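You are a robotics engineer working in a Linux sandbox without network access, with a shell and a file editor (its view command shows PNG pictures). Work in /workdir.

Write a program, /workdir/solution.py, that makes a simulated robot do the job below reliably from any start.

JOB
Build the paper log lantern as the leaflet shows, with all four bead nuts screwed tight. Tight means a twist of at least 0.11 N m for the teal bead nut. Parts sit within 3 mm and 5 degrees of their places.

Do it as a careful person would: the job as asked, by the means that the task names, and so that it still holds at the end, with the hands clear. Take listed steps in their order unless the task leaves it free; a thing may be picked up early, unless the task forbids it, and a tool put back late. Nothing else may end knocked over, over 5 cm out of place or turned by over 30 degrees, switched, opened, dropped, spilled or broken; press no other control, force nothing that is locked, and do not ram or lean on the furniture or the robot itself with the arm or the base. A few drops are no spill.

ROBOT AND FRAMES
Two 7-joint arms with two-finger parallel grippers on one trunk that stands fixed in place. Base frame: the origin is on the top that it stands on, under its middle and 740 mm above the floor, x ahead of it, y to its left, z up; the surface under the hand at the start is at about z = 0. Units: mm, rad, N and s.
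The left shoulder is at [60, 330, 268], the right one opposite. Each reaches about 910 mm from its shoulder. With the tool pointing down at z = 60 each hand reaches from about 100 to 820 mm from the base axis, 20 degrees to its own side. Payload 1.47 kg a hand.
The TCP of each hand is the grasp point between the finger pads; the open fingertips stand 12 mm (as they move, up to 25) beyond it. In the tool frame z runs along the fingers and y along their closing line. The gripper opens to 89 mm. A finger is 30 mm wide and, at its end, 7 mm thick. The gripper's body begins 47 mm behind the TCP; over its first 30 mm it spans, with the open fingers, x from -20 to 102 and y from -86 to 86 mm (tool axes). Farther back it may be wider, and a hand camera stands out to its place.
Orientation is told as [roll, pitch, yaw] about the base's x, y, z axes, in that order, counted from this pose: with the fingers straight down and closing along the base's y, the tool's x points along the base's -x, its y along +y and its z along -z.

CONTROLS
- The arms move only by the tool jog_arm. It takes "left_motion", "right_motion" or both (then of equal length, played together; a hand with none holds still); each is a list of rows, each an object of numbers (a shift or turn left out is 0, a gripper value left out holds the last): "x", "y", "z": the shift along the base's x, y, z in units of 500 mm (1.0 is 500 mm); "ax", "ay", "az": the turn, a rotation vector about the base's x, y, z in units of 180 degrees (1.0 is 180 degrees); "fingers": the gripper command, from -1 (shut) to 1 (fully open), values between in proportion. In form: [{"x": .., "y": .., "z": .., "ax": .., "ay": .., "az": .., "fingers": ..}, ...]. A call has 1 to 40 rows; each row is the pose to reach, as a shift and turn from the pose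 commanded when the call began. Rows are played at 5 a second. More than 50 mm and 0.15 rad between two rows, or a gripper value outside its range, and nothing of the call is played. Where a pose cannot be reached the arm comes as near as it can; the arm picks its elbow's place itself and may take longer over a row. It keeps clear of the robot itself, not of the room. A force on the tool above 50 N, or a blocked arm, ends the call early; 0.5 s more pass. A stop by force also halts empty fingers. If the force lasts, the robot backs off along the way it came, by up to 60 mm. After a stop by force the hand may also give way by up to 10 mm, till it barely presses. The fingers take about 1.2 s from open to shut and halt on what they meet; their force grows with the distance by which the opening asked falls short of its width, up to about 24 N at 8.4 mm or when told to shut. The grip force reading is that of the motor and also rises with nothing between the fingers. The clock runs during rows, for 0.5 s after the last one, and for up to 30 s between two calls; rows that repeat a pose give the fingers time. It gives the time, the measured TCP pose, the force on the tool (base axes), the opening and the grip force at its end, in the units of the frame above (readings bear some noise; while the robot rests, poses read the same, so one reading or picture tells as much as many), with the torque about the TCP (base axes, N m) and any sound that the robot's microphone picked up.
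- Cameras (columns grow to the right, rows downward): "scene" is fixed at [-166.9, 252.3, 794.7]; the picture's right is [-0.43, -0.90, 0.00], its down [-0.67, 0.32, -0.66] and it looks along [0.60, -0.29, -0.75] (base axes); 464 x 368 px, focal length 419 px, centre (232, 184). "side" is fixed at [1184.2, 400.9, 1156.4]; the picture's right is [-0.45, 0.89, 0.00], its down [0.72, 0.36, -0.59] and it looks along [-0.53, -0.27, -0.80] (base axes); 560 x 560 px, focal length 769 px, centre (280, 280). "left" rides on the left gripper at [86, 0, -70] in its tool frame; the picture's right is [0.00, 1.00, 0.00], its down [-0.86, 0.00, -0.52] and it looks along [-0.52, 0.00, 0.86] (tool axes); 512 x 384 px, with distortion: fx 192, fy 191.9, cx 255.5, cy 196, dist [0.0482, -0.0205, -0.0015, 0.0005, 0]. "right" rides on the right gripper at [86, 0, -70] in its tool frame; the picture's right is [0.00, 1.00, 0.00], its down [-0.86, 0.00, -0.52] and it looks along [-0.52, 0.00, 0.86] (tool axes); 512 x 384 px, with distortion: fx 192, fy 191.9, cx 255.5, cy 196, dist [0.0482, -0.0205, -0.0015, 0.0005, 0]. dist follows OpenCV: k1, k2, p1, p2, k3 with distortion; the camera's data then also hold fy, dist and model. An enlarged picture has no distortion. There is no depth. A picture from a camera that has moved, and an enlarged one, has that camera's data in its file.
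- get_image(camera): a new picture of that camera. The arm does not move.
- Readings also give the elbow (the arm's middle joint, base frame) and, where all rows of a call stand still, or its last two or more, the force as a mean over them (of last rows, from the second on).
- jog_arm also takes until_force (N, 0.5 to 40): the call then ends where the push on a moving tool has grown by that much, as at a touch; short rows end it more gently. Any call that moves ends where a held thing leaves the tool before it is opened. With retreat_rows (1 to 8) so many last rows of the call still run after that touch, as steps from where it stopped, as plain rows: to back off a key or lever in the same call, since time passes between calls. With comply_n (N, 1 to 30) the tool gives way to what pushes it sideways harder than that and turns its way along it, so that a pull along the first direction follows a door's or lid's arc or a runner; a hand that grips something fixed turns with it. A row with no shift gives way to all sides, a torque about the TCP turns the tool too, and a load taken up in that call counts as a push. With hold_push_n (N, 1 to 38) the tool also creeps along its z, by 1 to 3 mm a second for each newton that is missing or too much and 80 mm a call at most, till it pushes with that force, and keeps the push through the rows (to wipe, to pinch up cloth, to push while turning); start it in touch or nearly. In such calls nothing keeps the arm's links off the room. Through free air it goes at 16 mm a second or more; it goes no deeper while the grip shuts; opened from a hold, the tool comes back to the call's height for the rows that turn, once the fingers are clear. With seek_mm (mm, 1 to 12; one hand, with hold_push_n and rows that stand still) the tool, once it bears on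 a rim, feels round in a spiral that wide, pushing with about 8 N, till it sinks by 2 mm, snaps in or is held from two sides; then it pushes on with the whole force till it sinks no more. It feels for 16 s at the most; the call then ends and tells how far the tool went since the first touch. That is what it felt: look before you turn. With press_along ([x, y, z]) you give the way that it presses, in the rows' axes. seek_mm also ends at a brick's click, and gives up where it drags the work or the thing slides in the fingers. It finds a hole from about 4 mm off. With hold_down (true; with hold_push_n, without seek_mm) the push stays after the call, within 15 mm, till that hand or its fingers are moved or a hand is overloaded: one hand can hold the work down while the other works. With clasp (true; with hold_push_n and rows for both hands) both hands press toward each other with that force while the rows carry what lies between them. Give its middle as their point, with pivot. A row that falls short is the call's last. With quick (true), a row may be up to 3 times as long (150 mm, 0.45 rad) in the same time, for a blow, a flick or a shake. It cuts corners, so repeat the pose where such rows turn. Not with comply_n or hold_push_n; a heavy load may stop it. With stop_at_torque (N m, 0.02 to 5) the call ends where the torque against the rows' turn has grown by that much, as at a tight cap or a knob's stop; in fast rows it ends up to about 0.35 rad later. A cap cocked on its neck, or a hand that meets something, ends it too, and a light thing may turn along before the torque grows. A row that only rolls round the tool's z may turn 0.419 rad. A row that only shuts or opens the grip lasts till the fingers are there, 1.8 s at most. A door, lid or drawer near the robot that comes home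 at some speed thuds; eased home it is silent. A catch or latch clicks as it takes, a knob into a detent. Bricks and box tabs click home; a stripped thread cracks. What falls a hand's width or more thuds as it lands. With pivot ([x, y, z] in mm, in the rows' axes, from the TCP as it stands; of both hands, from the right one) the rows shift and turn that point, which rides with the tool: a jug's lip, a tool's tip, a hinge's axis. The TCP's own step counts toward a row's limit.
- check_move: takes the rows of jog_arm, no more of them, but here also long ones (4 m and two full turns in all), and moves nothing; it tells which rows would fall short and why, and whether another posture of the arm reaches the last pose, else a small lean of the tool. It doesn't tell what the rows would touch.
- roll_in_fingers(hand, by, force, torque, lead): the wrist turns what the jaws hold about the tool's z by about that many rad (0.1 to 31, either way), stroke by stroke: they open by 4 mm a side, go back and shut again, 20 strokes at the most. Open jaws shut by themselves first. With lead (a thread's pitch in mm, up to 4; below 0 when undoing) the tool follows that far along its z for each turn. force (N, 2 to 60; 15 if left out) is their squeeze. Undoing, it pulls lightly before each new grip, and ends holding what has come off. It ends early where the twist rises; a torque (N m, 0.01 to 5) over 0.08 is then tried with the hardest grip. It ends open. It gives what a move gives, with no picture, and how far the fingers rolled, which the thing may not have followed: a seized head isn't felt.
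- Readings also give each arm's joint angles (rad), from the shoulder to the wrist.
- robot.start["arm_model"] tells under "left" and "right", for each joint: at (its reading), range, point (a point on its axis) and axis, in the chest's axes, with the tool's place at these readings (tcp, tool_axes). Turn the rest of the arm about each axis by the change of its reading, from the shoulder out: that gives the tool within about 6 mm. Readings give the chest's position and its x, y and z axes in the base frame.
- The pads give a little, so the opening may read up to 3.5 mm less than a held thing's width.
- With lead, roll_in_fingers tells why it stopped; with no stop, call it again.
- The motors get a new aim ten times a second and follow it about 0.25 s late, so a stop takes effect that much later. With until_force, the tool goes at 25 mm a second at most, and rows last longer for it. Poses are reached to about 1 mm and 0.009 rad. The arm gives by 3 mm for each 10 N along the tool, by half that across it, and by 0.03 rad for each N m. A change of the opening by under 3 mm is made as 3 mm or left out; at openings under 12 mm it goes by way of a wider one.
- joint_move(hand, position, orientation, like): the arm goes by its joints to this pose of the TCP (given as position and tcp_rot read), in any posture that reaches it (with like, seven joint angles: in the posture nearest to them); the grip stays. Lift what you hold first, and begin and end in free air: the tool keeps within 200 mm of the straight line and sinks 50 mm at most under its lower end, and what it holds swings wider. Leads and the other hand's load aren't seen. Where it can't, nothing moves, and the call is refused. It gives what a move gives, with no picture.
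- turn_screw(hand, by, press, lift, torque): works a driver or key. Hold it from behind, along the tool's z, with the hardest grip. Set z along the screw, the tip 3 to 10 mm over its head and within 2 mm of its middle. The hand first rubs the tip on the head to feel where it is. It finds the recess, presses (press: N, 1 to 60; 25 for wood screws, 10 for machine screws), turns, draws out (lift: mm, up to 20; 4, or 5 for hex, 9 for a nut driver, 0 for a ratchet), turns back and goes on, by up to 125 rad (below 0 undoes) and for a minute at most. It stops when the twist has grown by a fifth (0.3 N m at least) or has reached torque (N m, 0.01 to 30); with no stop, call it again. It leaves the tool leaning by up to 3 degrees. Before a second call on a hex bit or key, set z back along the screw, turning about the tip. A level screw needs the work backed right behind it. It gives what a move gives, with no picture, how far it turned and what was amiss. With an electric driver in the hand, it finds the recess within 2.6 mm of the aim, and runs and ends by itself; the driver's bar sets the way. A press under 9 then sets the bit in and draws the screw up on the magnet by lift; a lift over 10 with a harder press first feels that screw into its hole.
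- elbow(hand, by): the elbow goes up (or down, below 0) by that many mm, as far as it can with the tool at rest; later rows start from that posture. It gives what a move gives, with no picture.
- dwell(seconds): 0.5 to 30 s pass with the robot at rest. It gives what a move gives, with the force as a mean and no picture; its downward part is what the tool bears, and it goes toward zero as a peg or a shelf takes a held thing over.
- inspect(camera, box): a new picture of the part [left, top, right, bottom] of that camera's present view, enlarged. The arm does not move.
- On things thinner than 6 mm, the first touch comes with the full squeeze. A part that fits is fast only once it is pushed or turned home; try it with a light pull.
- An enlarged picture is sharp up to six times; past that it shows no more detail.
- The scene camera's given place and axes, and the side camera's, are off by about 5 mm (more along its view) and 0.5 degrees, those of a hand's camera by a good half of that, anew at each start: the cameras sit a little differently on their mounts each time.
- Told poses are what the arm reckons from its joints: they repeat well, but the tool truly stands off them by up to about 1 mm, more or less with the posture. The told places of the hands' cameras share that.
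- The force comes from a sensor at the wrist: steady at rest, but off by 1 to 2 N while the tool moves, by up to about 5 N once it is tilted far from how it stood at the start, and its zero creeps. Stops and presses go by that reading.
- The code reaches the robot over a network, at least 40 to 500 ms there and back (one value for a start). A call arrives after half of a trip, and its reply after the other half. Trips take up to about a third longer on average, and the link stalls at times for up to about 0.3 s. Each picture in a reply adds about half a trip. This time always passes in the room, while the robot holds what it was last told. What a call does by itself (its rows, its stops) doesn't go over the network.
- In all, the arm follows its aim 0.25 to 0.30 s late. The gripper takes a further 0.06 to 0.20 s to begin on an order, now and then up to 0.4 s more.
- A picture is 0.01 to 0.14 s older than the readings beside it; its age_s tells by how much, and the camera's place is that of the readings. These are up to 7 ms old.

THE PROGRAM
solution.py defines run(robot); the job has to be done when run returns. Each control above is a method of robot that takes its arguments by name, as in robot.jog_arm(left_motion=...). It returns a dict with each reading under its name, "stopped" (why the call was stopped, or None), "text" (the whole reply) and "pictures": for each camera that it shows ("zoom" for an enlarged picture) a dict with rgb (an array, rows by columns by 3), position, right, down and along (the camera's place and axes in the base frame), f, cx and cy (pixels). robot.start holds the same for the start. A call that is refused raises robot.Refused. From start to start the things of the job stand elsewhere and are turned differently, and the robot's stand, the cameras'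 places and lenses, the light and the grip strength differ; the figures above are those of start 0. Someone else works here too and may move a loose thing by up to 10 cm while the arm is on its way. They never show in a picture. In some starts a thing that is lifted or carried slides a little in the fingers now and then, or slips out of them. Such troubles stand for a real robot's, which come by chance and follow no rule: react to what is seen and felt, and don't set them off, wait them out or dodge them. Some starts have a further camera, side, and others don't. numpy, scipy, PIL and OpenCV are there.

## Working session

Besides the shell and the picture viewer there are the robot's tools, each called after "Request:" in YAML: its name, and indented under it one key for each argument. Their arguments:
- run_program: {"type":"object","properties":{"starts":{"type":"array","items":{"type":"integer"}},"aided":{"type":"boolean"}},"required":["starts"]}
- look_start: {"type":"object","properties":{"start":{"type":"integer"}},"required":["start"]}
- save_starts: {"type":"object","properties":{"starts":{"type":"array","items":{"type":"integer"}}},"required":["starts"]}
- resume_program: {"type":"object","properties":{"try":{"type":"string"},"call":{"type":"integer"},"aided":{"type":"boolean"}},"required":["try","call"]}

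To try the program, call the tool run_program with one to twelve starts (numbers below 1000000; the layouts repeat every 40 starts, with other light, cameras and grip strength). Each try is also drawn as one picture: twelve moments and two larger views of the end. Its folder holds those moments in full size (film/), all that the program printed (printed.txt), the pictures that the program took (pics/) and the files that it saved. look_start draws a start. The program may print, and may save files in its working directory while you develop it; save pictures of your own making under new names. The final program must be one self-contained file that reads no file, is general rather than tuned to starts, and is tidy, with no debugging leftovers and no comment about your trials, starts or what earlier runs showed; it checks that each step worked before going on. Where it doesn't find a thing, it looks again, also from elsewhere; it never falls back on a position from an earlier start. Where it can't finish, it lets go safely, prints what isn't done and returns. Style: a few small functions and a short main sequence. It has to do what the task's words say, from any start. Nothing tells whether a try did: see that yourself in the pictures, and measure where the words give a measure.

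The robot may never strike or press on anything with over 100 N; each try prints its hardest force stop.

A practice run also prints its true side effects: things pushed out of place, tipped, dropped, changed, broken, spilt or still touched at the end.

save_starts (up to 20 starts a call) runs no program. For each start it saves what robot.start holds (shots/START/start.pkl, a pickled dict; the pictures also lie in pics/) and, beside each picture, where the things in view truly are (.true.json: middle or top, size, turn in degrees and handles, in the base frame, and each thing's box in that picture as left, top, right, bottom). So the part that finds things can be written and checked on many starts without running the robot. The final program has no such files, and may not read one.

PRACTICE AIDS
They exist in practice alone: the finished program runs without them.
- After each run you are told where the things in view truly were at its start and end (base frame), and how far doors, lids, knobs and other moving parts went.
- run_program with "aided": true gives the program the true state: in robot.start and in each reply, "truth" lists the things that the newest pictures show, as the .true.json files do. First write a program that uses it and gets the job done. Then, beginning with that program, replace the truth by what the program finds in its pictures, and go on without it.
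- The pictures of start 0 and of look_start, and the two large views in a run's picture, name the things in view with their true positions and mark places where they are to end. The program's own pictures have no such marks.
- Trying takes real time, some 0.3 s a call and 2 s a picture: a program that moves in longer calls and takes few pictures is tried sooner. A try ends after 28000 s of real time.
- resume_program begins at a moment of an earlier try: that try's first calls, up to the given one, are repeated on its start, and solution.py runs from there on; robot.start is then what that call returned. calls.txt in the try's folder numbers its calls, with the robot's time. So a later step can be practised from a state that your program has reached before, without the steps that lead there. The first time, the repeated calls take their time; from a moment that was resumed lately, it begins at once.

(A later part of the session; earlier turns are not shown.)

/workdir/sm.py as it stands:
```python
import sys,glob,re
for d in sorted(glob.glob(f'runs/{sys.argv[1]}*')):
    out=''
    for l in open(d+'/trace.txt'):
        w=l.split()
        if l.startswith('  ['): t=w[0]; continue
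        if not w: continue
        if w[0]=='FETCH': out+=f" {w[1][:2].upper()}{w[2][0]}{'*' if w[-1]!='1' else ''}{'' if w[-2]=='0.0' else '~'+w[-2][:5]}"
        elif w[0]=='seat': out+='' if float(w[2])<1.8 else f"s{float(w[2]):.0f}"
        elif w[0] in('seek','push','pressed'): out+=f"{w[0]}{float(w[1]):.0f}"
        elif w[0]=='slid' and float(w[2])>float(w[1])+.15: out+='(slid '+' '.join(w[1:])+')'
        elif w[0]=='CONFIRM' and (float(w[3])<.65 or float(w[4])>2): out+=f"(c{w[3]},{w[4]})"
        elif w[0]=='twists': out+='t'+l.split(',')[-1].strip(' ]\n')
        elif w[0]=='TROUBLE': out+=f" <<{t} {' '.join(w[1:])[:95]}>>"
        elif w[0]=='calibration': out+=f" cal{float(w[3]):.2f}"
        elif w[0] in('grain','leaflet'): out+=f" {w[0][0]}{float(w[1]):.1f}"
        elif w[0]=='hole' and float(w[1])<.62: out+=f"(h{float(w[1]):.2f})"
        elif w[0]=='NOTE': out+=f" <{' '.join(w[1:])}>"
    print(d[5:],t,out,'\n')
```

Request:
run_program:
  starts: [59,60,62,64,65,67,68,69,70,72,74,134]
  aided: true

```text
start 59: the program ran to its end; ended at 1247 s after 708 calls; force stops 0; side effects: none; picture: runs/029_start59/film.png
truly, at the start (base frame, mm): lantern base middle [453.0, 126.0, 48.0], turned 179.0 degrees; battery tea light middle [577.0, -128.0, 18.0], turned 10.0 degrees; red card shade middle [334.0, -171.0, 30.0], turned 46.0 degrees; gold paper log middle [532.0, -46.0, 8.0], turned 6.0 degrees; gold paper log middle [799.0, 13.0, 8.0], turned -17.0 degrees; brown paper log middle [332.0, 9.0, 8.0], turned -92.0 degrees; brown paper log middle [286.0, 35.0, 8.0], turned -84.0 degrees; gold paper log middle [670.0, -108.0, 8.0], turned 115.0 degrees; gold paper log middle [594.0, 86.0, 8.0], turned -131.0 degrees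; brown paper log middle [182.0, -28.0, 8.0], turned -49.0 degrees; brown paper log middle [217.0, 214.0, 8.0], turned 27.0 degrees; lantern top frame middle [457.0, -151.0, 30.0], turned -178.0 degrees; teal bead nut middle [687.0, 4.0, 11.0], turned -40.0 degrees; teal bead nut middle [676.0, 205.0, 11.0], turned 15.0 degrees; teal bead nut middle [90.0, 77.0, 11.0], turned -146.0 degrees; teal bead nut middle [317.0, -94.0, 11.0], turned 92.0 degrees
truly, at the end (base frame, mm): lantern base middle [456.0, 138.0, 48.0], turned 164.0 degrees; battery tea light middle [456.0, 138.0, 32.0], turned 18.0 degrees; red card shade middle [457.0, 138.0, 44.0], turned 75.0 degrees; gold paper log middle [469.0, 183.0, 22.0], turned -16.0 degrees; gold paper log middle [443.0, 93.0, 54.0], turned -16.0 degrees; brown paper log middle [411.0, 151.0, 70.0], turned -106.0 degrees; brown paper log middle [501.0, 125.0, 38.0], turned -106.0 degrees; gold paper log middle [469.0, 183.0, 54.0], turned 164.0 degrees; gold paper log middle [443.0, 92.0, 22.0], turned 164.0 degrees; brown paper log middle [411.0, 150.0, 38.0], turned -106.0 degrees; brown paper log middle [501.0, 125.0, 70.0], turned 74.0 degrees; lantern top frame middle [457.0, 138.0, 108.0], turned 164.0 degrees; teal bead nut middle [488.0, 80.0, 95.0], turned -113.0 degrees; teal bead nut middle [423.0, 196.0, 95.0], turned 39.0 degrees; teal bead nut middle [514.0, 170.0, 95.0], turned -87.0 degrees; teal bead nut middle [398.0, 106.0, 95.0], turned 38.0 degrees
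trouble: the fingers did not shut on the brown log
trouble: the brown log is out of this hand's reach
the lantern is built

start 60: the program ran to its end; ended at 1284 s after 766 calls; force stops 0; side effects: none; picture: runs/029_start60/film.png
truly, at the start (base frame, mm): lantern base middle [442.0, 115.0, 48.0], turned -178.0 degrees; battery tea light middle [810.0, -100.0, 18.0], turned -78.0 degrees; red card shade middle [292.0, -39.0, 30.0], turned -80.0 degrees; gold paper log middle [591.0, -91.0, 8.0], turned 65.0 degrees; gold paper log middle [596.0, 38.0, 8.0], turned -12.0 degrees; brown paper log middle [318.0, 120.0, 8.0], turned 119.0 degrees; brown paper log middle [217.0, -192.0, 8.0], turned -1.0 degrees; gold paper log middle [758.0, -139.0, 8.0], turned 91.0 degrees; gold paper log middle [810.0, 97.0, 8.0], turned -174.0 degrees; brown paper log middle [128.0, -47.0, 8.0], turned -94.0 degrees; brown paper log middle [168.0, 29.0, 8.0], turned -91.0 degrees; lantern top frame middle [450.0, -135.0, 30.0], turned 180.0 degrees; teal bead nut middle [712.0, -26.0, 11.0], turned 79.0 degrees; teal bead nut middle [688.0, -108.0, 11.0], turned 110.0 degrees; teal bead nut middle [499.0, -27.0, 11.0], turned 149.0 degrees; teal bead nut middle [284.0, -138.0, 11.0], turned -40.0 degrees
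truly, at the end (base frame, mm): lantern base middle [442.0, 112.0, 48.0], turned 178.0 degrees; battery tea light middle [442.0, 112.0, 32.0], turned -131.0 degrees; red card shade middle [442.0, 112.0, 44.0], turned -82.0 degrees; gold paper log middle [443.0, 159.0, 22.0], turned 178.0 degrees; gold paper log middle [441.0, 65.0, 22.0], turned -2.0 degrees; brown paper log middle [489.0, 110.0, 38.0], turned 88.0 degrees; brown paper log middle [395.0, 114.0, 38.0], turned 89.0 degrees; gold paper log middle [443.0, 159.0, 54.0], turned 178.0 degrees; gold paper log middle [441.0, 65.0, 54.0], turned 178.0 degrees; brown paper log middle [395.0, 114.0, 70.0], turned -92.0 degrees; brown paper log middle [489.0, 111.0, 70.0], turned -92.0 degrees; lantern top frame middle [443.0, 113.0, 108.0], turned 178.0 degrees; teal bead nut middle [488.0, 64.0, 95.0], turned 120.0 degrees; teal bead nut middle [396.0, 160.0, 95.0], turned -176.0 degrees; teal bead nut middle [394.0, 67.0, 95.0], turned -150.0 degrees; teal bead nut middle [490.0, 158.0, 95.0], turned -180.0 degrees
trouble: the fingers did not shut on the bead nut
the lantern is built

start 62: the program ran to its end; ended at 1360 s after 690 calls; force stops 0; side effects: none; picture: runs/029_start62/film.png
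truly, at the start (base frame, mm): lantern base middle [468.0, 46.0, 48.0], turned 85.0 degrees; battery tea light middle [714.0, -118.0, 18.0], turned -98.0 degrees; red card shade middle [235.0, 51.0, 30.0], turned 91.0 degrees; gold paper log middle [578.0, 17.0, 8.0], turned -90.0 degrees; gold paper log middle [628.0, 18.0, 8.0], turned -90.0 degrees; brown paper log middle [184.0, 167.0, 8.0], turned -127.0 degrees; brown paper log middle [334.0, 132.0, 8.0], turned 57.0 degrees; gold paper log middle [690.0, 82.0, 8.0], turned -95.0 degrees; gold paper log middle [797.0, 133.0, 8.0], turned -129.0 degrees; brown paper log middle [273.0, -115.0, 8.0], turned 162.0 degrees; brown paper log middle [81.0, -15.0, 8.0], turned 81.0 degrees; lantern top frame middle [436.0, -143.0, 30.0], turned 164.0 degrees; teal bead nut middle [546.0, -109.0, 11.0], turned 96.0 degrees; teal bead nut middle [782.0, 22.0, 11.0], turned 128.0 degrees; teal bead nut middle [158.0, -95.0, 11.0], turned -3.0 degrees; teal bead nut middle [160.0, 23.0, 11.0], turned 156.0 degrees
truly, at the end (base frame, mm): lantern base middle [467.0, 49.0, 48.0], turned 84.0 degrees; battery tea light middle [467.0, 49.0, 32.0], turned -74.0 degrees; red card shade middle [468.0, 49.0, 44.0], turned 71.0 degrees; gold paper log middle [514.0, 44.0, 22.0], turned -96.0 degrees; gold paper log middle [420.0, 53.0, 22.0], turned -96.0 degrees; brown paper log middle [462.0, 3.0, 38.0], turned 174.0 degrees; brown paper log middle [472.0, 95.0, 38.0], turned -6.0 degrees; gold paper log middle [420.0, 54.0, 54.0], turned -96.0 degrees; gold paper log middle [514.0, 44.0, 54.0], turned -95.0 degrees; brown paper log middle [462.0, 3.0, 70.0], turned 174.0 degrees; brown paper log middle [472.0, 95.0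, 70.0], turned 174.0 degrees; lantern top frame middle [466.0, 49.0, 108.0], turned -96.0 degrees; teal bead nut middle [509.0, -3.0, 95.0], turned 52.0 degrees; teal bead nut middle [519.0, 91.0, 95.0], turned -180.0 degrees; teal bead nut middle [425.0, 100.0, 95.0], turned 34.0 degrees; teal bead nut middle [416.0, 7.0, 95.0], turned 161.0 degrees
trouble: the hand did not get to its place (None)
the lantern is built

start 64: the program ran to its end; ended at 1286 s after 757 calls; force stops 0; side effects: none; picture: runs/029_start64/film.png
truly, at the start (base frame, mm): lantern base middle [499.0, 120.0, 48.0], turned -12.0 degrees; battery tea light middle [534.0, -5.0, 18.0], turned 93.0 degrees; red card shade middle [298.0, -205.0, 30.0], turned -9.0 degrees; gold paper log middle [606.0, -65.0, 8.0], turned 85.0 degrees; gold paper log middle [813.0, -74.0, 8.0], turned 86.0 degrees; brown paper log middle [318.0, -50.0, 8.0], turned 88.0 degrees; brown paper log middle [355.0, 126.0, 8.0], turned -57.0 degrees; gold paper log middle [621.0, 98.0, 8.0], turned 95.0 degrees; gold paper log middle [767.0, 168.0, 8.0], turned 167.0 degrees; brown paper log middle [203.0, -170.0, 8.0], turned -124.0 degrees; brown paper log middle [114.0, 80.0, 8.0], turned 117.0 degrees; lantern top frame middle [441.0, -141.0, 30.0], turned -34.0 degrees; teal bead nut middle [681.0, 2.0, 11.0], turned 24.0 degrees; teal bead nut middle [745.0, 78.0, 11.0], turned 101.0 degrees; teal bead nut middle [261.0, -3.0, 11.0], turned 57.0 degrees; teal bead nut middle [358.0, 237.0, 11.0], turned 163.0 degrees
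truly, at the end (base frame, mm): lantern base middle [490.0, 119.0, 48.0], turned -25.0 degrees; battery tea light middle [491.0, 119.0, 32.0], turned 68.0 degrees; red card shade middle [491.0, 119.0, 44.0], turned 26.0 degrees; gold paper log middle [510.0, 162.0, 22.0], turned 155.0 degrees; gold paper log middle [511.0, 161.0, 54.0], turned -25.0 degrees; brown paper log middle [448.0, 140.0, 38.0], turned 65.0 degrees; brown paper log middle [533.0, 99.0, 38.0], turned -116.0 degrees; gold paper log middle [471.0, 76.0, 22.0], turned 155.0 degrees; gold paper log middle [471.0, 76.0, 54.0], turned 155.0 degrees; brown paper log middle [448.0, 139.0, 70.0], turned -115.0 degrees; brown paper log middle [532.0, 99.0, 70.0], turned 65.0 degrees; lantern top frame middle [490.0, 119.0, 108.0], turned -25.0 degrees; teal bead nut middle [513.0, 57.0, 95.0], turned 6.0 degrees; teal bead nut middle [468.0, 182.0, 95.0], turned 130.0 degrees; teal bead nut middle [428.0, 97.0, 95.0], turned 94.0 degrees; teal bead nut middle [553.0, 142.0, 95.0], turned 140.0 degrees
trouble: the fingers did not shut on the gold log
trouble: the gold log is gone from its place
the lantern is built

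start 65: the program ran to its end; ended at 1290 s after 735 calls; force stops 0; side effects: none; picture: runs/029_start65/film.png
truly, at the start (base frame, mm): lantern base middle [450.0, 28.0, 48.0], turned 180.0 degrees; battery tea light middle [603.0, -11.0, 18.0], turned -25.0 degrees; red card shade middle [393.0, -191.0, 30.0], turned 86.0 degrees; gold paper log middle [568.0, 219.0, 8.0], turned 73.0 degrees; gold paper log middle [676.0, -147.0, 8.0], turned -102.0 degrees; brown paper log middle [313.0, 47.0, 8.0], turned 51.0 degrees; brown paper log middle [144.0, -195.0, 8.0], turned 59.0 degrees; gold paper log middle [776.0, -130.0, 8.0], turned -88.0 degrees; gold paper log middle [723.0, 63.0, 8.0], turned 121.0 degrees; brown paper log middle [230.0, 14.0, 8.0], turned -92.0 degrees; brown paper log middle [149.0, 130.0, 8.0], turned -124.0 degrees; lantern top frame middle [537.0, -141.0, 30.0], turned -63.0 degrees; teal bead nut middle [566.0, 69.0, 11.0], turned 11.0 degrees; teal bead nut middle [718.0, -28.0, 11.0], turned 75.0 degrees; teal bead nut middle [312.0, -105.0, 11.0], turned 112.0 degrees; teal bead nut middle [139.0, -72.0, 11.0], turned -10.0 degrees
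truly, at the end (base frame, mm): lantern base middle [455.0, 32.0, 48.0], turned 165.0 degrees; red card shade middle [455.0, 33.0, 44.0], turned 101.0 degrees; gold paper log middle [467.0, 77.0, 22.0], turned -15.0 degrees; gold paper log middle [443.0, -13.0, 22.0], turned -15.0 degrees; brown paper log middle [409.0, 44.0, 38.0], turned 75.0 degrees; brown paper log middle [499.0, 21.0, 70.0], turned 75.0 degrees; gold paper log middle [443.0, -13.0, 54.0], turned -15.0 degrees; gold paper log middle [467.0, 78.0, 54.0], turned 165.0 degrees; brown paper log middle [499.0, 21.0, 38.0], turned -105.0 degrees; brown paper log middle [409.0, 45.0, 70.0], turned -105.0 degrees; lantern top frame middle [455.0, 33.0, 108.0], turned -15.0 degrees; teal bead nut middle [421.0, 90.0, 95.0], turned 41.0 degrees; teal bead nut middle [488.0, -25.0, 95.0], turned 81.0 degrees; teal bead nut middle [397.0, -1.0, 95.0], turned 101.0 degrees; teal bead nut middle [512.0, 66.0, 95.0], turned 22.0 degrees; leaflet middle [450.0, -354.0, 133.0], turned 180.0 degrees
the lantern is built

start 67: the program ran to its end; ended at 1271 s after 680 calls; force stops 0; side effects: none; picture: runs/029_start67/film.png
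truly, at the start (base frame, mm): lantern base middle [444.0, 21.0, 48.0], turned -178.0 degrees; battery tea light middle [443.0, 188.0, 18.0], turned -161.0 degrees; red card shade middle [93.0, -24.0, 30.0], turned 107.0 degrees; gold paper log middle [757.0, -17.0, 8.0], turned 135.0 degrees; gold paper log middle [591.0, -195.0, 8.0], turned 171.0 degrees; brown paper log middle [332.0, 16.0, 8.0], turned -91.0 degrees; brown paper log middle [261.0, -72.0, 8.0], turned 72.0 degrees; gold paper log middle [588.0, -9.0, 8.0], turned -123.0 degrees; gold paper log middle [792.0, -164.0, 8.0], turned 3.0 degrees; brown paper log middle [251.0, 128.0, 8.0], turned 162.0 degrees; brown paper log middle [188.0, -199.0, 8.0], turned -10.0 degrees; lantern top frame middle [439.0, -150.0, 30.0], turned 180.0 degrees; teal bead nut middle [697.0, -228.0, 11.0], turned 58.0 degrees; teal bead nut middle [712.0, 154.0, 11.0], turned 66.0 degrees; teal bead nut middle [324.0, -162.0, 11.0], turned 163.0 degrees; teal bead nut middle [189.0, -16.0, 11.0], turned -45.0 degrees
truly, at the end (base frame, mm): lantern base middle [444.0, 25.0, 48.0], turned 178.0 degrees; battery tea light middle [444.0, 24.0, 32.0], turned -178.0 degrees; red card shade middle [445.0, 25.0, 44.0], turned 150.0 degrees; gold paper log middle [442.0, -22.0, 54.0], turned 178.0 degrees; gold paper log middle [442.0, -22.0, 22.0], turned 178.0 degrees; brown paper log middle [491.0, 24.0, 38.0], turned -92.0 degrees; brown paper log middle [491.0, 23.0, 70.0], turned 88.0 degrees; gold paper log middle [447.0, 71.0, 22.0], turned 178.0 degrees; gold paper log middle [447.0, 72.0, 54.0], turned -2.0 degrees; brown paper log middle [398.0, 27.0, 38.0], turned 88.0 degrees; brown paper log middle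 [398.0, 27.0, 70.0], turned 88.0 degrees; lantern top frame middle [445.0, 25.0, 108.0], turned 177.0 degrees; teal bead nut middle [489.0, -24.0, 95.0], turned 112.0 degrees; teal bead nut middle [399.0, 74.0, 95.0], turned 15.0 degrees; teal bead nut middle [396.0, -20.0, 95.0], turned 158.0 degrees; teal bead nut middle [493.0, 70.0, 95.0], turned -17.0 degrees
the lantern is built

start 68: the program ran to its end; ended at 1554 s after 734 calls; force stops 0; side effects: none; picture: runs/029_start68/film.png
truly, at the start (base frame, mm): lantern base middle [450.0, 28.0, 48.0], turned 180.0 degrees; battery tea light middle [705.0, -185.0, 18.0], turned 54.0 degrees; red card shade middle [293.0, -87.0, 30.0], turned -92.0 degrees; gold paper log middle [590.0, 56.0, 8.0], turned -93.0 degrees; gold paper log middle [336.0, 52.0, 8.0], turned -98.0 degrees; brown paper log middle [84.0, 127.0, 8.0], turned 95.0 degrees; brown paper log middle [269.0, 27.0, 8.0], turned -86.0 degrees; gold paper log middle [718.0, 77.0, 8.0], turned -109.0 degrees; gold paper log middle [707.0, -86.0, 8.0], turned -175.0 degrees; brown paper log middle [197.0, 12.0, 8.0], turned -76.0 degrees; brown paper log middle [119.0, -102.0, 8.0], turned 0.0 degrees; lantern top frame middle [430.0, -150.0, 30.0], turned -176.0 degrees; teal bead nut middle [635.0, 26.0, 11.0], turned -170.0 degrees; teal bead nut middle [796.0, 56.0, 11.0], turned 55.0 degrees; teal bead nut middle [289.0, -174.0, 11.0], turned 117.0 degrees; teal bead nut middle [95.0, -41.0, 11.0], turned 123.0 degrees
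truly, at the end (base frame, mm): lantern base middle [446.0, 25.0, 48.0], turned 170.0 degrees; battery tea light middle [446.0, 25.0, 32.0], turned 88.0 degrees; red card shade middle [446.0, 25.0, 44.0], turned -58.0 degrees; gold paper log middle [438.0, -21.0, 22.0], turned 170.0 degrees; gold paper log middle [454.0, 71.0, 22.0], turned -10.0 degrees; brown paper log middle [492.0, 18.0, 70.0], turned 80.0 degrees; brown paper log middle [492.0, 17.0, 38.0], turned -100.0 degrees; gold paper log middle [454.0, 72.0, 54.0], turned 170.0 degrees; gold paper log middle [438.0, -21.0, 54.0], turned 170.0 degrees; brown paper log middle [400.0, 33.0, 70.0], turned -100.0 degrees; brown paper log middle [401.0, 34.0, 38.0], turned 80.0 degrees; lantern top frame middle [446.0, 26.0, 108.0], turned 170.0 degrees; teal bead nut middle [501.0, 64.0, 95.0], turned -85.0 degrees; teal bead nut middle [484.0, -29.0, 95.0], turned 117.0 degrees; teal bead nut middle [392.0, -13.0, 95.0], turned 172.0 degrees; teal bead nut middle [408.0, 80.0, 95.0], turned 170.0 degrees
trouble: the gold log does not sit in its place
the lantern is built

start 69: the program ran to its end; ended at 1192 s after 716 calls; force stops 0; side effects: none; picture: runs/029_start69/film.png
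truly, at the start (base frame, mm): lantern base middle [507.0, 139.0, 48.0], turned -98.0 degrees; battery tea light middle [386.0, 29.0, 18.0], turned 157.0 degrees; red card shade middle [98.0, -130.0, 30.0], turned 124.0 degrees; gold paper log middle [791.0, 44.0, 8.0], turned -168.0 degrees; gold paper log middle [644.0, 158.0, 8.0], turned 74.0 degrees; brown paper log middle [337.0, 139.0, 8.0], turned 90.0 degrees; brown paper log middle [223.0, -169.0, 8.0], turned 5.0 degrees; gold paper log middle [692.0, -165.0, 8.0], turned 130.0 degrees; gold paper log middle [856.0, -100.0, 8.0], turned 179.0 degrees; brown paper log middle [206.0, 129.0, 8.0], turned -56.0 degrees; brown paper log middle [230.0, -12.0, 8.0], turned -87.0 degrees; lantern top frame middle [438.0, -132.0, 30.0], turned 4.0 degrees; teal bead nut middle [469.0, 11.0, 11.0], turned -160.0 degrees; teal bead nut middle [643.0, -72.0, 11.0], turned -100.0 degrees; teal bead nut middle [174.0, -80.0, 11.0], turned -36.0 degrees; teal bead nut middle [312.0, 19.0, 11.0], turned 156.0 degrees
truly, at the end (base frame, mm): lantern base middle [491.0, 166.0, 48.0], turned -112.0 degrees; battery tea light middle [491.0, 165.0, 32.0], turned 136.0 degrees; red card shade middle [492.0, 166.0, 44.0], turned 177.0 degrees; gold paper log middle [535.0, 149.0, 54.0], turned -112.0 degrees; gold paper log middle [447.0, 183.0, 22.0], turned 68.0 degrees; brown paper log middle [508.0, 209.0, 38.0], turned -21.0 degrees; brown paper log middle [508.0, 209.0, 70.0], turned -22.0 degrees; gold paper log middle [535.0, 148.0, 22.0], turned 69.0 degrees; gold paper log middle [448.0, 183.0, 54.0], turned -112.0 degrees; brown paper log middle [474.0, 121.0, 38.0], turned -22.0 degrees; brown paper log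 middle [474.0, 122.0, 70.0], turned 158.0 degrees; lantern top frame middle [491.0, 166.0, 108.0], turned 68.0 degrees; teal bead nut middle [430.0, 139.0, 95.0], turned -121.0 degrees; teal bead nut middle [552.0, 192.0, 95.0], turned 159.0 degrees; teal bead nut middle [465.0, 226.0, 95.0], turned 5.0 degrees; teal bead nut middle [518.0, 105.0, 95.0], turned 125.0 degrees
the lantern is built

start 70: the program ran to its end; ended at 1631 s after 764 calls; force stops 0; side effects: none; picture: runs/029_start70/film.png
truly, at the start (base frame, mm): lantern base middle [469.0, 18.0, 48.0], turned 174.0 degrees; battery tea light middle [828.0, -43.0, 18.0], turned 139.0 degrees; red card shade middle [176.0, -77.0, 30.0], turned 124.0 degrees; gold paper log middle [655.0, -179.0, 8.0], turned -26.0 degrees; gold paper log middle [616.0, -112.0, 8.0], turned 178.0 degrees; brown paper log middle [103.0, 36.0, 8.0], turned 87.0 degrees; brown paper log middle [289.0, 119.0, 8.0], turned -105.0 degrees; gold paper log middle [665.0, 95.0, 8.0], turned 123.0 degrees; gold paper log middle [784.0, 74.0, 8.0], turned 72.0 degrees; brown paper log middle [457.0, 164.0, 8.0], turned -150.0 degrees; brown paper log middle [211.0, 126.0, 8.0], turned -112.0 degrees; lantern top frame middle [442.0, -135.0, 30.0], turned 180.0 degrees; teal bead nut middle [769.0, -37.0, 11.0], turned -65.0 degrees; teal bead nut middle [652.0, -19.0, 11.0], turned -10.0 degrees; teal bead nut middle [345.0, -105.0, 11.0], turned 91.0 degrees; teal bead nut middle [255.0, -143.0, 11.0], turned 26.0 degrees
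truly, at the end (base frame, mm): lantern base middle [466.0, 21.0, 48.0], turned 160.0 degrees; battery tea light middle [465.0, 20.0, 32.0], turned 90.0 degrees; red card shade middle [466.0, 20.0, 44.0], turned 163.0 degrees; gold paper log middle [449.0, -23.0, 22.0], turned -20.0 degrees; gold paper log middle [482.0, 65.0, 22.0], turned 160.0 degrees; brown paper log middle [421.0, 37.0, 70.0], turned 70.0 degrees; brown paper log middle [509.0, 4.0, 70.0], turned -110.0 degrees; gold paper log middle [450.0, -23.0, 54.0], turned 160.0 degrees; gold paper log middle [481.0, 65.0, 54.0], turned -21.0 degrees; brown paper log middle [510.0, 5.0, 38.0], turned -110.0 degrees; brown paper log middle [422.0, 38.0, 38.0], turned -110.0 degrees; lantern top frame middle [465.0, 20.0, 108.0], turned 160.0 degrees; teal bead nut middle [438.0, 81.0, 95.0], turned -11.0 degrees; teal bead nut middle [405.0, -7.0, 95.0], turned 65.0 degrees; teal bead nut middle [526.0, 49.0, 95.0], turned 27.0 degrees; teal bead nut middle [494.0, -39.0, 95.0], turned 90.0 degrees
trouble: the fingers did not shut on the gold log
trouble: the gold log is out of this hand's reach
the lantern is built

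start 72: the program ran to its end; ended at 1399 s after 772 calls; force stops 0; side effects: none; picture: runs/029_start72/film.png
truly, at the start (base frame, mm): lantern base middle [517.0, 168.0, 48.0], turned 146.0 degrees; battery tea light middle [316.0, 72.0, 18.0], turned -44.0 degrees; red card shade middle [295.0, -179.0, 30.0], turned 22.0 degrees; gold paper log middle [820.0, 83.0, 8.0], turned -117.0 degrees; gold paper log middle [730.0, -108.0, 8.0], turned -179.0 degrees; brown paper log middle [101.0, 34.0, 8.0], turned 103.0 degrees; brown paper log middle [357.0, -58.0, 8.0], turned -75.0 degrees; gold paper log middle [683.0, -5.0, 8.0], turned 112.0 degrees; gold paper log middle [661.0, -158.0, 8.0], turned -174.0 degrees; brown paper log middle [231.0, -7.0, 8.0], turned -82.0 degrees; brown paper log middle [100.0, -148.0, 8.0], turned 82.0 degrees; lantern top frame middle [481.0, -163.0, 30.0], turned 102.0 degrees; teal bead nut middle [489.0, 11.0, 11.0], turned 64.0 degrees; teal bead nut middle [664.0, 115.0, 11.0], turned -134.0 degrees; teal bead nut middle [434.0, 17.0, 11.0], turned -135.0 degrees; teal bead nut middle [172.0, -137.0, 11.0], turned 110.0 degrees
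truly, at the end (base frame, mm): lantern base middle [500.0, 177.0, 48.0], turned 130.0 degrees; battery tea light middle [501.0, 177.0, 32.0], turned -33.0 degrees; red card shade middle [501.0, 177.0, 44.0], turned 47.0 degrees; gold paper log middle [536.0, 207.0, 54.0], turned 130.0 degrees; gold paper log middle [537.0, 207.0, 22.0], turned -50.0 degrees; brown paper log middle [470.0, 213.0, 70.0], turned 40.0 degrees; brown paper log middle [471.0, 213.0, 38.0], turned -140.0 degrees; gold paper log middle [464.0, 147.0, 54.0], turned 130.0 degrees; gold paper log middle [464.0, 147.0, 22.0], turned 130.0 degrees; brown paper log middle [530.0, 141.0, 38.0], turned -140.0 degrees; brown paper log middle [530.0, 141.0, 70.0], turned 40.0 degrees; lantern top frame middle [499.0, 177.0, 108.0], turned 130.0 degrees; teal bead nut middle [434.0, 183.0, 95.0], turned 55.0 degrees; teal bead nut middle [495.0, 111.0, 95.0], turned -167.0 degrees; teal bead nut middle [506.0, 243.0, 95.0], turned -150.0 degrees; teal bead nut middle [567.0, 171.0, 95.0], turned 136.0 degrees
trouble: the hand did not get to its place (None)
the lantern is built

start 74: the program ran to its end; ended at 1199 s after 720 calls; force stops 0; side effects: none; picture: runs/029_start74/film.png
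truly, at the start (base frame, mm): lantern base middle [469.0, 19.0, 48.0], turned 176.0 degrees; battery tea light middle [731.0, 64.0, 18.0], turned -50.0 degrees; red card shade middle [298.0, -123.0, 30.0], turned 6.0 degrees; gold paper log middle [574.0, 111.0, 8.0], turned -85.0 degrees; gold paper log middle [593.0, -50.0, 8.0], turned -79.0 degrees; brown paper log middle [335.0, 71.0, 8.0], turned -77.0 degrees; brown paper log middle [173.0, -179.0, 8.0], turned 171.0 degrees; gold paper log middle [829.0, 99.0, 8.0], turned -49.0 degrees; gold paper log middle [707.0, -134.0, 8.0], turned -100.0 degrees; brown paper log middle [283.0, 134.0, 8.0], turned 87.0 degrees; brown paper log middle [129.0, -77.0, 8.0], turned -101.0 degrees; lantern top frame middle [446.0, -142.0, 30.0], turned -175.0 degrees; teal bead nut middle [652.0, -99.0, 11.0], turned -2.0 degrees; teal bead nut middle [608.0, -167.0, 11.0], turned 179.0 degrees; teal bead nut middle [504.0, 150.0, 11.0], turned 68.0 degrees; teal bead nut middle [222.0, 85.0, 11.0], turned 77.0 degrees
truly, at the end (base frame, mm): lantern base middle [449.0, 7.0, 48.0], turned 176.0 degrees; red card shade middle [450.0, 6.0, 44.0], turned 32.0 degrees; gold paper log middle [446.0, -40.0, 22.0], turned 176.0 degrees; gold paper log middle [446.0, -40.0, 54.0], turned 177.0 degrees; brown paper log middle [402.0, 10.0, 38.0], turned -93.0 degrees; brown paper log middle [496.0, 3.0, 38.0], turned -94.0 degrees; gold paper log middle [452.0, 53.0, 54.0], turned -3.0 degrees; gold paper log middle [452.0, 53.0, 22.0], turned -3.0 degrees; brown paper log middle [403.0, 10.0, 70.0], turned 87.0 degrees; brown paper log middle [496.0, 3.0, 70.0], turned -94.0 degrees; lantern top frame middle [449.0,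 6.0, 108.0], turned 176.0 degrees; teal bead nut middle [405.0, 56.0, 95.0], turned -26.0 degrees; teal bead nut middle [493.0, -43.0, 95.0], turned 177.0 degrees; teal bead nut middle [399.0, -37.0, 95.0], turned 116.0 degrees; teal bead nut middle [499.0, 51.0, 95.0], turned 84.0 degrees; leaflet middle [440.0, -355.0, 133.0], turned 177.0 degrees
trouble: the hand did not get to its place (stopped in row 11 (left hand): the force on the tool changed by as much as was asked; the commanded pose now lies on the row's line, as far along as the tool got)
trouble: the arm did not get to its place (stopped (left hand): the held thing left the tool; the commanded pose is now the measured one)
the lantern is built

start 134: the program ran to its end; ended at 1356 s after 766 calls; force stops 0; side effects: none; picture: runs/029_start134/film.png
truly, at the start (base frame, mm): lantern base middle [519.0, 106.0, 48.0], turned 89.0 degrees; battery tea light middle [322.0, -192.0, 18.0], turned 70.0 degrees; red card shade middle [105.0, -17.0, 30.0], turned -168.0 degrees; gold paper log middle [857.0, 54.0, 8.0], turned -101.0 degrees; gold paper log middle [632.0, -28.0, 8.0], turned -100.0 degrees; brown paper log middle [368.0, 165.0, 8.0], turned -140.0 degrees; brown paper log middle [356.0, 14.0, 8.0], turned -114.0 degrees; gold paper log middle [752.0, -102.0, 8.0], turned -29.0 degrees; gold paper log middle [751.0, 115.0, 8.0], turned -124.0 degrees; brown paper log middle [232.0, 34.0, 8.0], turned -73.0 degrees; brown paper log middle [75.0, -136.0, 8.0], turned -154.0 degrees; lantern top frame middle [459.0, -164.0, 30.0], turned -92.0 degrees; teal bead nut middle [612.0, -160.0, 11.0], turned -157.0 degrees; teal bead nut middle [515.0, -66.0,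 11.0], turned 20.0 degrees; teal bead nut middle [253.0, -80.0, 11.0], turned -130.0 degrees; teal bead nut middle [88.0, 70.0, 11.0], turned -45.0 degrees
truly, at the end (base frame, mm): lantern base middle [506.0, 127.0, 48.0], turned 80.0 degrees; battery tea light middle [506.0, 127.0, 32.0], turned 59.0 degrees; red card shade middle [506.0, 126.0, 44.0], turned -149.0 degrees; gold paper log middle [552.0, 118.0, 54.0], turned -100.0 degrees; gold paper log middle [460.0, 135.0, 22.0], turned -100.0 degrees; brown paper log middle [514.0, 173.0, 38.0], turned 170.0 degrees; brown paper log middle [498.0, 81.0, 38.0], turned 170.0 degrees; gold paper log middle [460.0, 134.0, 54.0], turned -100.0 degrees; gold paper log middle [553.0, 118.0, 22.0], turned -100.0 degrees; brown paper log middle [498.0, 81.0, 70.0], turned -10.0 degrees; brown paper log middle [514.0, 173.0, 70.0], turned 170.0 degrees; lantern top frame middle [506.0, 127.0, 108.0], turned -100.0 degrees; teal bead nut middle [452.0, 89.0, 95.0], turned -57.0 degrees; teal bead nut middle [468.0, 181.0, 95.0], turned 133.0 degrees; teal bead nut middle [544.0, 72.0, 95.0], turned -93.0 degrees; teal bead nut middle [560.0, 165.0, 95.0], turned -26.0 degrees
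the lantern is built
```

```bash
cd /workdir; python sm.py 029 | cut -c1-520; for s in 62 72; do n=$(grep -n "did not get to its place (None)" runs/029_start$s/trace.txt | head -1 | cut -d: -f1); sed -n "$((n-6)),$((n+2))p" runs/029_start$s/trace.txt | cut -c1-220; echo; done
```

```text
029_start134 [1356.2]  l8.2 cal0.80 cal0.86 LIr* LIr g0.4 SHl GOl GOl* GOl BRl BRl GOr* GOr GOl* GOl BRl BRl* BRl FRl NUls4seek-0t0.2 NUls4seek-2t0.19 NUrs5seek-0t0.19 NUl(slid 0.66 0.9 [-0. 0.7 1.3])s3push-0t0.19 

029_start59 [1246.5]  l7.0 cal0.84 cal0.85 LIr g2.3 SHl GOl GOl BRl BRls18push0 GOr GOl* GOl BRl BRr <<[488.2] the fingers did not shut on the brown log>> BRr <<[495.1] the brown log is out of this hand's reach>> BRr* BRr FRr NUrs4seek0t0.2 NUrs5seek-0t0.2 NUls5seek-0t0.27 NUl* NUls5seek-1t0.25 

029_start60 [1283.6]  l7.7 cal0.82 cal0.86 LIr* LIr g2.1 SHr GOr(c0.34,2.8) GOl BRl BRl GOr* GOrs18push-0 GOl* GOl BRls18push17 BRl FRl NUls5seek-0t0.21 NUl <<[798.5] the fingers did not shut on the bead nut>> NUls5seek-0t0.26 NUrt0.23 NUr* NUrs4seek-0t0.24 

029_start62 [1359.8]  l8.5 cal0.85 cal0.86 LIr g2.9 SHr GOr GOr BRr BRr GOl GOl* GOl BRl BRl* BRl FRl NUls5seek-0t0.22 NUls3seek-0 <<[881.9] the hand did not get to its place (None)>>(c0.63,2.5)t0.21 NUls4seek-0t0.21 NUl* NUls4seek-0t0.19 

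029_start64 [1286.0]  l7.1 cal0.85 cal0.88 LIr g0.4 SHl* SHl GOl GOl BRl BRls18push0 GOl* <<[380.1] the fingers did not shut on the gold log>> GOl* <<[388.1] the gold log is gone from its place>>(c0.45,2.5) GOl GOr* GOr BRr BRl FRl NUls4seek-0t0.2 NUlt0.2 NUl* NUlt0.23 NUl* NUlt0.24 

029_start65 [1289.9]  l8.5 cal0.86 cal0.85 LIr g2.1 SHr(c0.39,2.9) GOl GOr BRr BRr GOl* GOl GOr* GOr BRr BRl* BRl FRl NUls4seek-1t0.28 NUls4seek-0t0.24 NUlt0.26 NUl* NUls3push-0t0.23 

029_start67 [1271.3]  l8.1 cal0.83 cal0.83 LIr g1.9 SHl GOls17push1 GOr BRr BRr GOr* GOr GOl* GOl BRl BRl FRl NUls4seek-1t0.27 NUls3seek-0t0.23 NUlt0.27 NUrt0.23 

029_start68 [1554.2]  l6.9 cal0.85 cal0.84 LIr g2.2 SHl GOl GOl BRls7push0 BRls19seek-11 GOl* GOls18push18s18push0(c0.52,3.3)(c0.45,3.2)pressed-6 <<[524.2] the gold log does not sit in its place>>(c0.41,2.2) GOr BRrs18push1 BRr FRr NUrt0.22 NUls4seek-1t0.23 NUl* NUls3seek-1t0.21 NUl* NUl(h0.60)t0.26 

029_start69 [1191.5]  l6.4 cal0.84 cal0.85 LIr g2.6 SHl GOl GOr BRr BRr GOr* GOr GOr* GOr(slid 0.81 0.97 [ 0.3 0.4 -2.6]) BRr BRl FRl NUlt0.23 NUls2t0.2 NUls4seek-2t0.23 NUl* NUls4seek-1t0.2 

029_start70 [1631.0]  l5.9 cal0.84 cal0.80 LIr* LIr g0.5 SHl GOl <<[261.8] the fingers did not shut on the gold log>> GOl <<[270.1] the gold log is out of this hand's reach>> GOr GOr BRr(c0.37,2.8) BRrs19seek-11 GOr* GOr GOr* GOr BRr BRr* BRr FRr NUrs4seek-0t0.24 NUrt0.23 NUl(slid 0.77 0.97 [ 0.2 -0.7 1. ])t0.25 NUl* NUlt0.22 

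029_start72 [1399.3]  l8.3 cal0.88 cal0.87 LIr g0.3 SHl GOr GOr* GOl BRl BRl GOl* GOl GOr* GOl BRl* BRl BRr* BRr FRr NUrs4seek0 <<[841.8] the hand did not get to its place (None)>>(c0.73,3.7)t0.22 NUlt0.21 NUlt0.2 NUlt0.2 

029_start74 [1199.2]  l7.7 cal0.83 cal0.84 LIl* LIl g0.4 SHl GOl GOr BRl <<[297.8] the hand did not get to its place (stopped in row 11 (left hand): the force on the tool changed>> BRl <<[318.8] the arm did not get to its place (stopped (left hand): the held thing left the tool; the comman>>(c0.4,2.9) BRl BRls18push-0 GOl GOl* GOl BRl BRl FRl NUls5seek-0t0.19 NUls4seek-0t0.21 NUrs3t0.27 NUrt0.23 

  [874.5] l jog_arm 2 rows to [0. 0. 0.] f=None  ->  p=[510.7, -4.1, 110.7] r=[-0.004, 0.0, -1.628] F=[-0.7, -0.2, 0.0] M=[0.04, -0.1, -0.01] w=24.8/27.7 
  [875.6] l jog_arm 1 rows to [ 0.  0. -1.] f=None  ->  p=[510.7, -4.1, 110.7] r=[-0.004, 0.0, -1.628] F=[-1.5, 0.4, 2.4] M=[0.04, -0.09, -0.02] w=24.8/27.7 
  [879.3] l jog_arm 12 rows to [0. 0. 0.] f=None {'stop_at_torque': 0.08} ->  p=[510.0, -4.2, 110.1] r=[-0.003, 0.0, 0.15] F=[-0.3, -0.5, 1.0] M=[0.04, -0.09, -0.04] w=24.8/28.0 
   turned 4.505 False
  [880.8] l jog_arm 2 rows to [0. 0. 0.] f=None  ->  p=[510.1, -4.2, 110.1] r=[-0.003, 0.0, 0.152] F=[-0.4, -0.2, 0.4] M=[0.04, -0.07, -0.01] w=33.6/0.0 
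  [881.9] l jog_arm 1 rows to [0. 0. 1.] f=None  ->  p=[510.0, -4.2, 110.1] r=[-0.003, 0.0, 0.152] F=[-0.4, -0.1, 0.3] M=[0.04, -0.09, -0.01] w=33.6/0.0 
TROUBLE the hand did not get to its place (None)
   TRUTH [('tern base', [466.0, 46.0, 48.0], 87.0, 0), ('tea light', [467.0, 46.0, 32.0], -72.0, 0), ('ard shade', [467.0, 46.0, 44.0], 73.0, 0), ('paper log', [514.0, 43.0, 22.0], -93.0, 0), ('paper log', [419.0, 48.0, 
  [884.9] l jog_arm 8 rows to [-0.   0.2 79.9] f=None  ->  p=[510.0, -4.0, 190.6] r=[-0.003, 0.0, 0.152] F=[-0.3, -0.1, 0.0] M=[0.02, -0.06, -0.02] w=33.6/0.1 

   seat nut 3.54
  [837.5] r jog_arm 1 rows to [0. 0. 0.] f=None {'hold_push_n': 4, 'seek_mm': 3} ->  p=[438.3, 158.2, 117.6] r=[-0.014, 0.0, -0.262] F=[0.0, -5.3, 6.4] M=[-0.07, 0.09, 0.0] w=24.3/18.7 {'the right tool went since the fir
   seek 0.02 [[-12.9, 1.8, -3.6]]
  [838.9] r jog_arm 3 rows to [0. 0. 0.] f=None  ->  p=[436.6, 159.2, 116.8] r=[-0.01, -0.009, -1.26] F=[-1.7, -4.2, 5.5] M=[-0.08, 0.22, 0.01] w=24.3/19.0 
  [840.9] r jog_arm 2 rows to [0. 0. 0.] f=None  ->  p=[436.6, 159.2, 116.8] r=[-0.01, -0.009, -1.26] F=[0.1, 0.0, -0.1] M=[0.0, 0.03, 0.0] w=33.6/0.1 
  [841.8] r jog_arm 1 rows to [ 1.1  0.3 -3.7] f=None  ->  p=[436.9, 161.6, 110.4] r=[0.003, 0.002, -1.26] F=[-0.1, -0.3, 0.1] M=[0.04, 0.01, 0.01] w=33.6/0.2 
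TROUBLE the hand did not get to its place (None)
   TRUTH [('tern base', [501.0, 167.0, 48.0], 142.0, 0), ('tea light', [502.0, 167.0, 32.0], -21.0, 0), ('ard shade', [502.0, 167.0, 44.0], 59.0, 0), ('paper log', [530.0, 203.0, 54.0], 142.0, 0), ('paper log', [531.0, 2
  [844.5] r jog_arm 8 rows to [-0.2 -0.2 79.6] f=None  ->  p=[437.0, 161.3, 190.5] r=[0.005, 0.003, -1.26] F=[0.1, -0.3, 0.0] M=[0.03, 0.03, 0.01] w=33.6/0.1 
```

```bash
cd /workdir && n=$(grep -n "does not sit" runs/029_start68/trace.txt | head -1 | cut -d: -f1); sed -n "$((n-26)),$((n+30))p" runs/029_start68/trace.txt | grep -v joint_move | cut -c1-330
```

```text
   seat gold 17.58
  [490.7] l jog_arm 15 rows to [  0.    0.  -17.6] f=None {'until_force': 10} ->  p=[450.8, 73.9, 102.2] r=[0.002, -0.002, -3.138] F=[0.7, 1.8, 0.8] M=[0.01, 0.05, -0.1] w=17.9/21.3 
   push 0.28
  [492.5] l jog_arm 2 rows to [0. 0. 0.] f=None  ->  p=[450.5, 73.8, 102.1] r=[0.0, -0.002, -3.138] F=[0.2, 0.2, 0.7] M=[-0.01, 0.04, -0.03] w=26.0/0.0 
  [495.4] l jog_arm 9 rows to [ 0.   0.  88.1] f=None  ->  p=[450.4, 73.3, 190.2] r=[0.002, 0.0, -3.138] F=[0.1, 0.4, 0.1] M=[-0.05, 0.04, -0.02] w=26.0/0.0 
  [496.8] l jog_arm 2 rows to [ -0.  -46.8   0. ] f=None  ->  p=[450.6, 26.2, 189.7] r=[-0.002, -0.002, -3.138] F=[0.2, 0.1, 0.1] M=[-0.02, 0.05, -0.03] w=26.0/0.0 
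  #43 locate base share=0.65 at [450.9  26.7  -0. ] yaw=-0.0 moved [-0.13 -0.24 -0.  ] [-0.   0.   0.2]
  #44 locate gold share=0.91 at [450.9  74.   46. ] yaw=-0.3 moved [ 0.06  0.17 -0.  ] [-0.  -0.  -0.3]
   CONFIRM gold 0 0.91 0.2
  [500.4] l jog_arm 2 rows to [0. 0. 0.] f=None  ->  p=[450.8, 26.4, 190.0] r=[0.0, -0.002, -3.138] F=[0.4, 0.0, 0.3] M=[0.01, 0.07, -0.03] w=29.1/0.1 
  [503.5] l jog_arm 2 rows to [-0. 47.  0.] f=None  ->  p=[451.3, 27.1, 189.8] r=[0.002, 0.0, -3.138] F=[0.1, 0.2, 0.8] M=[-0.01, 0.03, -0.03] w=29.1/0.0 
  #45 locate base share=0.67 at [450.9  26.9   0. ] yaw=0.0 moved [0.   0.08 0.  ] [-0.  0. -0.]
  #46 locate gold share=0.52 at [453.6 -18.2  46. ] yaw=-0.2 moved [ 2.64  1.94 -0.  ] [-0.   0.  -0.2]
   CONFIRM gold 0 0.52 3.3
  [506.7] l jog_arm 2 rows to [0. 0. 0.] f=None  ->  p=[451.3, 26.6, 189.8] r=[0.0, -0.002, -3.138] F=[0.4, 0.0, 0.7] M=[0.0, 0.07, -0.02] w=26.0/0.1 
  [507.9] l jog_arm 1 rows to [0. 0. 0.] f=None  ->  p=[451.3, 26.6, 189.8] r=[0.0, -0.002, -3.138] F=[0.4, -0.2, 0.8] M=[0.03, 0.07, -0.02] w=26.0/0.0 
  [509.1] l jog_arm 1 rows to [0.  0.1 0. ] f=None  ->  p=[451.3, 26.6, 189.8] r=[0.0, -0.002, -3.138] F=[0.4, 0.0, 0.8] M=[0.01, 0.07, -0.04] w=26.0/0.0 
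  #47 locate base share=0.67 at [450.9  26.9   0. ] yaw=0.0 moved [-0.04  0.04  0.  ] [-0.  0. -0.]
  #48 locate gold share=0.45 at [453.5 -18.2  46. ] yaw=-0.1 moved [2.57 1.83 0.  ] [-0.   0.  -0.1]
   CONFIRM gold 0 0.45 3.2
  [512.9] l jog_arm 2 rows to [0. 0. 0.] f=None  ->  p=[451.3, 26.6, 189.8] r=[0.0, -0.002, -3.138] F=[0.4, 0.2, 0.8] M=[-0.02, 0.06, -0.03] w=0.0/19.1 
  [514.3] l jog_arm 2 rows to [  0.  -49.3   0. ] f=None  ->  p=[451.3, -22.7, 189.7] r=[-0.002, -0.001, -3.138] F=[0.3, 0.2, 0.7] M=[-0.02, 0.06, -0.02] w=0.0/19.2 
  [520.9] l jog_arm 28 rows to [   0.     0.  -109.7] f=None {'until_force': 10} ->  p=[451.4, -22.7, 80.1] r=[0.0, -0.001, -3.138] F=[0.0, -0.1, 0.3] M=[0.03, 0.01, -0.03] w=0.0/18.8 
   pressed -6.2392123608725
  [524.2] l jog_arm 11 rows to [  0.    0.  109.7] f=None  ->  p=[451.0, -22.5, 189.8] r=[0.0, -0.001, -3.138] F=[-0.1, 0.5, 0.2] M=[-0.05, 0.01, -0.03] w=0.0/19.3 
TROUBLE the gold log does not sit in its place
   TRUTH [('tern base', [451.0, 27.0, 48.0], -180.0, 0), ('tea light', [451.0, 27.0, 32.0], 99.0, 0), ('ard shade', [450.0, 27.0, 44.0], -47.0, 0), ('paper log', [451.0, -20.0, 22.0], -180.0, 0), ('paper log', [451.0, 74.0, 22.0], 0.0, 0), ('paper log', [498.0, 27.0, 38.0], -90.0, 0), ('paper log', [450.0, 75.0, 54.0], -180.0, 0
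  [526.7] l jog_arm 2 rows to [0. 0. 0.] f=None  ->  p=[451.3, -22.7, 190.3] r=[0.0, -0.001, -3.138] F=[0.4, 0.1, 0.4] M=[-0.01, 0.07, -0.03] w=8.1/0.1 
  [528.8] l jog_arm 2 rows to [0. 0. 0.] f=None  ->  p=[451.3, -22.7, 190.3] r=[0.0, -0.001, -3.138] F=[0.4, 0.2, 0.4] M=[-0.02, 0.08, -0.03] w=28.1/0.1 
  [531.5] l jog_arm 2 rows to [-0.1 47.   0. ] f=None  ->  p=[450.5, 26.5, 189.9] r=[0.002, -0.002, -3.138] F=[0.0, 0.3, 0.3] M=[-0.04, 0.02, -0.02] w=28.1/0.0 
  #49 locate base share=0.65 at [450.9  26.8   0. ] yaw=0.0 moved [ 0.07 -0.17  0.  ] [-0.   0.  -0.1]
  #50 locate gold share=0.41 at [452.3 -18.4  46. ] yaw=-0.0 moved [ 1.28  1.84 -0.  ] [-0.  -0.  -0.1]
   CONFIRM gold 0 0.41 2.2
FETCH gold right [710. -92.] 0.0 1
  [557.9] r jog_arm 2 rows to [0. 0. 0.] f=None  ->  p=[319.7, -329.6, 419.5] r=[-0.004, 0.002, 3.142] F=[-0.5, -0.2, -0.2] M=[0.01, -0.08, 0.01] w=28.3/0.0 
  [564.0] r jog_arm 2 rows to [0. 0. 0.] f=None  ->  p=[709.8, -92.2, 176.9] r=[0.002, 0.0, -3.013] F=[-0.2, -0.4, 0.1] M=[0.04, -0.05, 0.01] w=28.3/0.0 
  [565.9] r jog_arm 4 rows to [ -3.   6. -80.] f=None  ->  p=[706.8, -85.5, 96.4] r=[0.002, 0.0, -3.011] F=[-0.2, -0.2, -0.2] M=[0.01, -0.05, 0.01] w=28.3/0.0 
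  #51 locate gold share=0.98 at [707.5 -87.1  -0. ] yaw=4.6 moved [ 0.39 -1.11 -0.  ] [-0.  -0.  -2.9]
  [568.2] r jog_arm 2 rows to [  0.5  -1.1 -30. ] f=None  ->  p=[707.2, -87.1, 66.8] r=[0.002, 0.0, -3.061] F=[-0.3, -0.6, 0.1] M=[0.07, -0.06, 0.02] w=28.3/0.1 
  [571.5] r jog_arm 11 rows to [  0.   0. -40.] f=None {'until_force': 5} ->  p=[707.5, -86.7, 26.7] r=[0.002, 0.0, -3.061] F=[-0.2, -0.3, -0.1] M=[0.03, -0.05, 0.02] w=28.3/0.1 
  [573.5] r jog_arm 2 rows to [0. 0. 0.] f=None  ->  p=[707.4, -86.6, 26.4] r=[0.002, 0.0, -3.061] F=[-0.3, -0.3, -0.1] M=[0.02, -0.05, 0.02] w=17.9/20.2 
  [576.7] r jog_arm 11 rows to [  0.   0. 150.] f=None  ->  p=[707.5, -86.6, 175.8] r=[0.002, 0.0, -3.061] F=[0.0, -0.4, -0.6] M=[0.03, -0.01, 0.02] w=17.9/19.8 
  [583.2] r jog_arm 2 rows to [-0.1 47.   0. ] f=None  ->  p=[451.5, 26.9, 190.4] r=[0.0, -0.003, -3.138] F=[-0.3, -0.6, -0.4] M=[0.07, -0.07, 0.01] w=17.9/20.5 
  #52 locate base share=0.69 at [451.1  26.8   0. ] yaw=0.1 moved [ 0.19 -0.04  0.  ] [-0.  0. -0.]
  #53 held gold share=0.97 at [451.1  26.8 164. ] yaw=0.2 moved [-0.32 -0.15 -0.04] [-0. -0. -0.]
   slid 0.97 0.94 [-0.4 -0.3 -0.3]
  [586.6] r jog_arm 2 rows to [  0.7 -46.9   0.4] f=None  ->  p=[451.6, -20.9, 190.3] r=[-0.002, -0.003, -3.138] F=[-0.1, -0.1, -0.2] M=[-0.01, -0.03, 0.01] w=17.9/20.6 
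  [588.8] r jog_arm 6 rows to [  0.   0. -61.] f=None  ->  p=[451.6, -20.0, 128.8] r=[0.0, -0.003, -3.138] F=[-0.2, -0.3, -0.3] M=[0.02, -0.04, 0.02] w=17.9/20.3 
```

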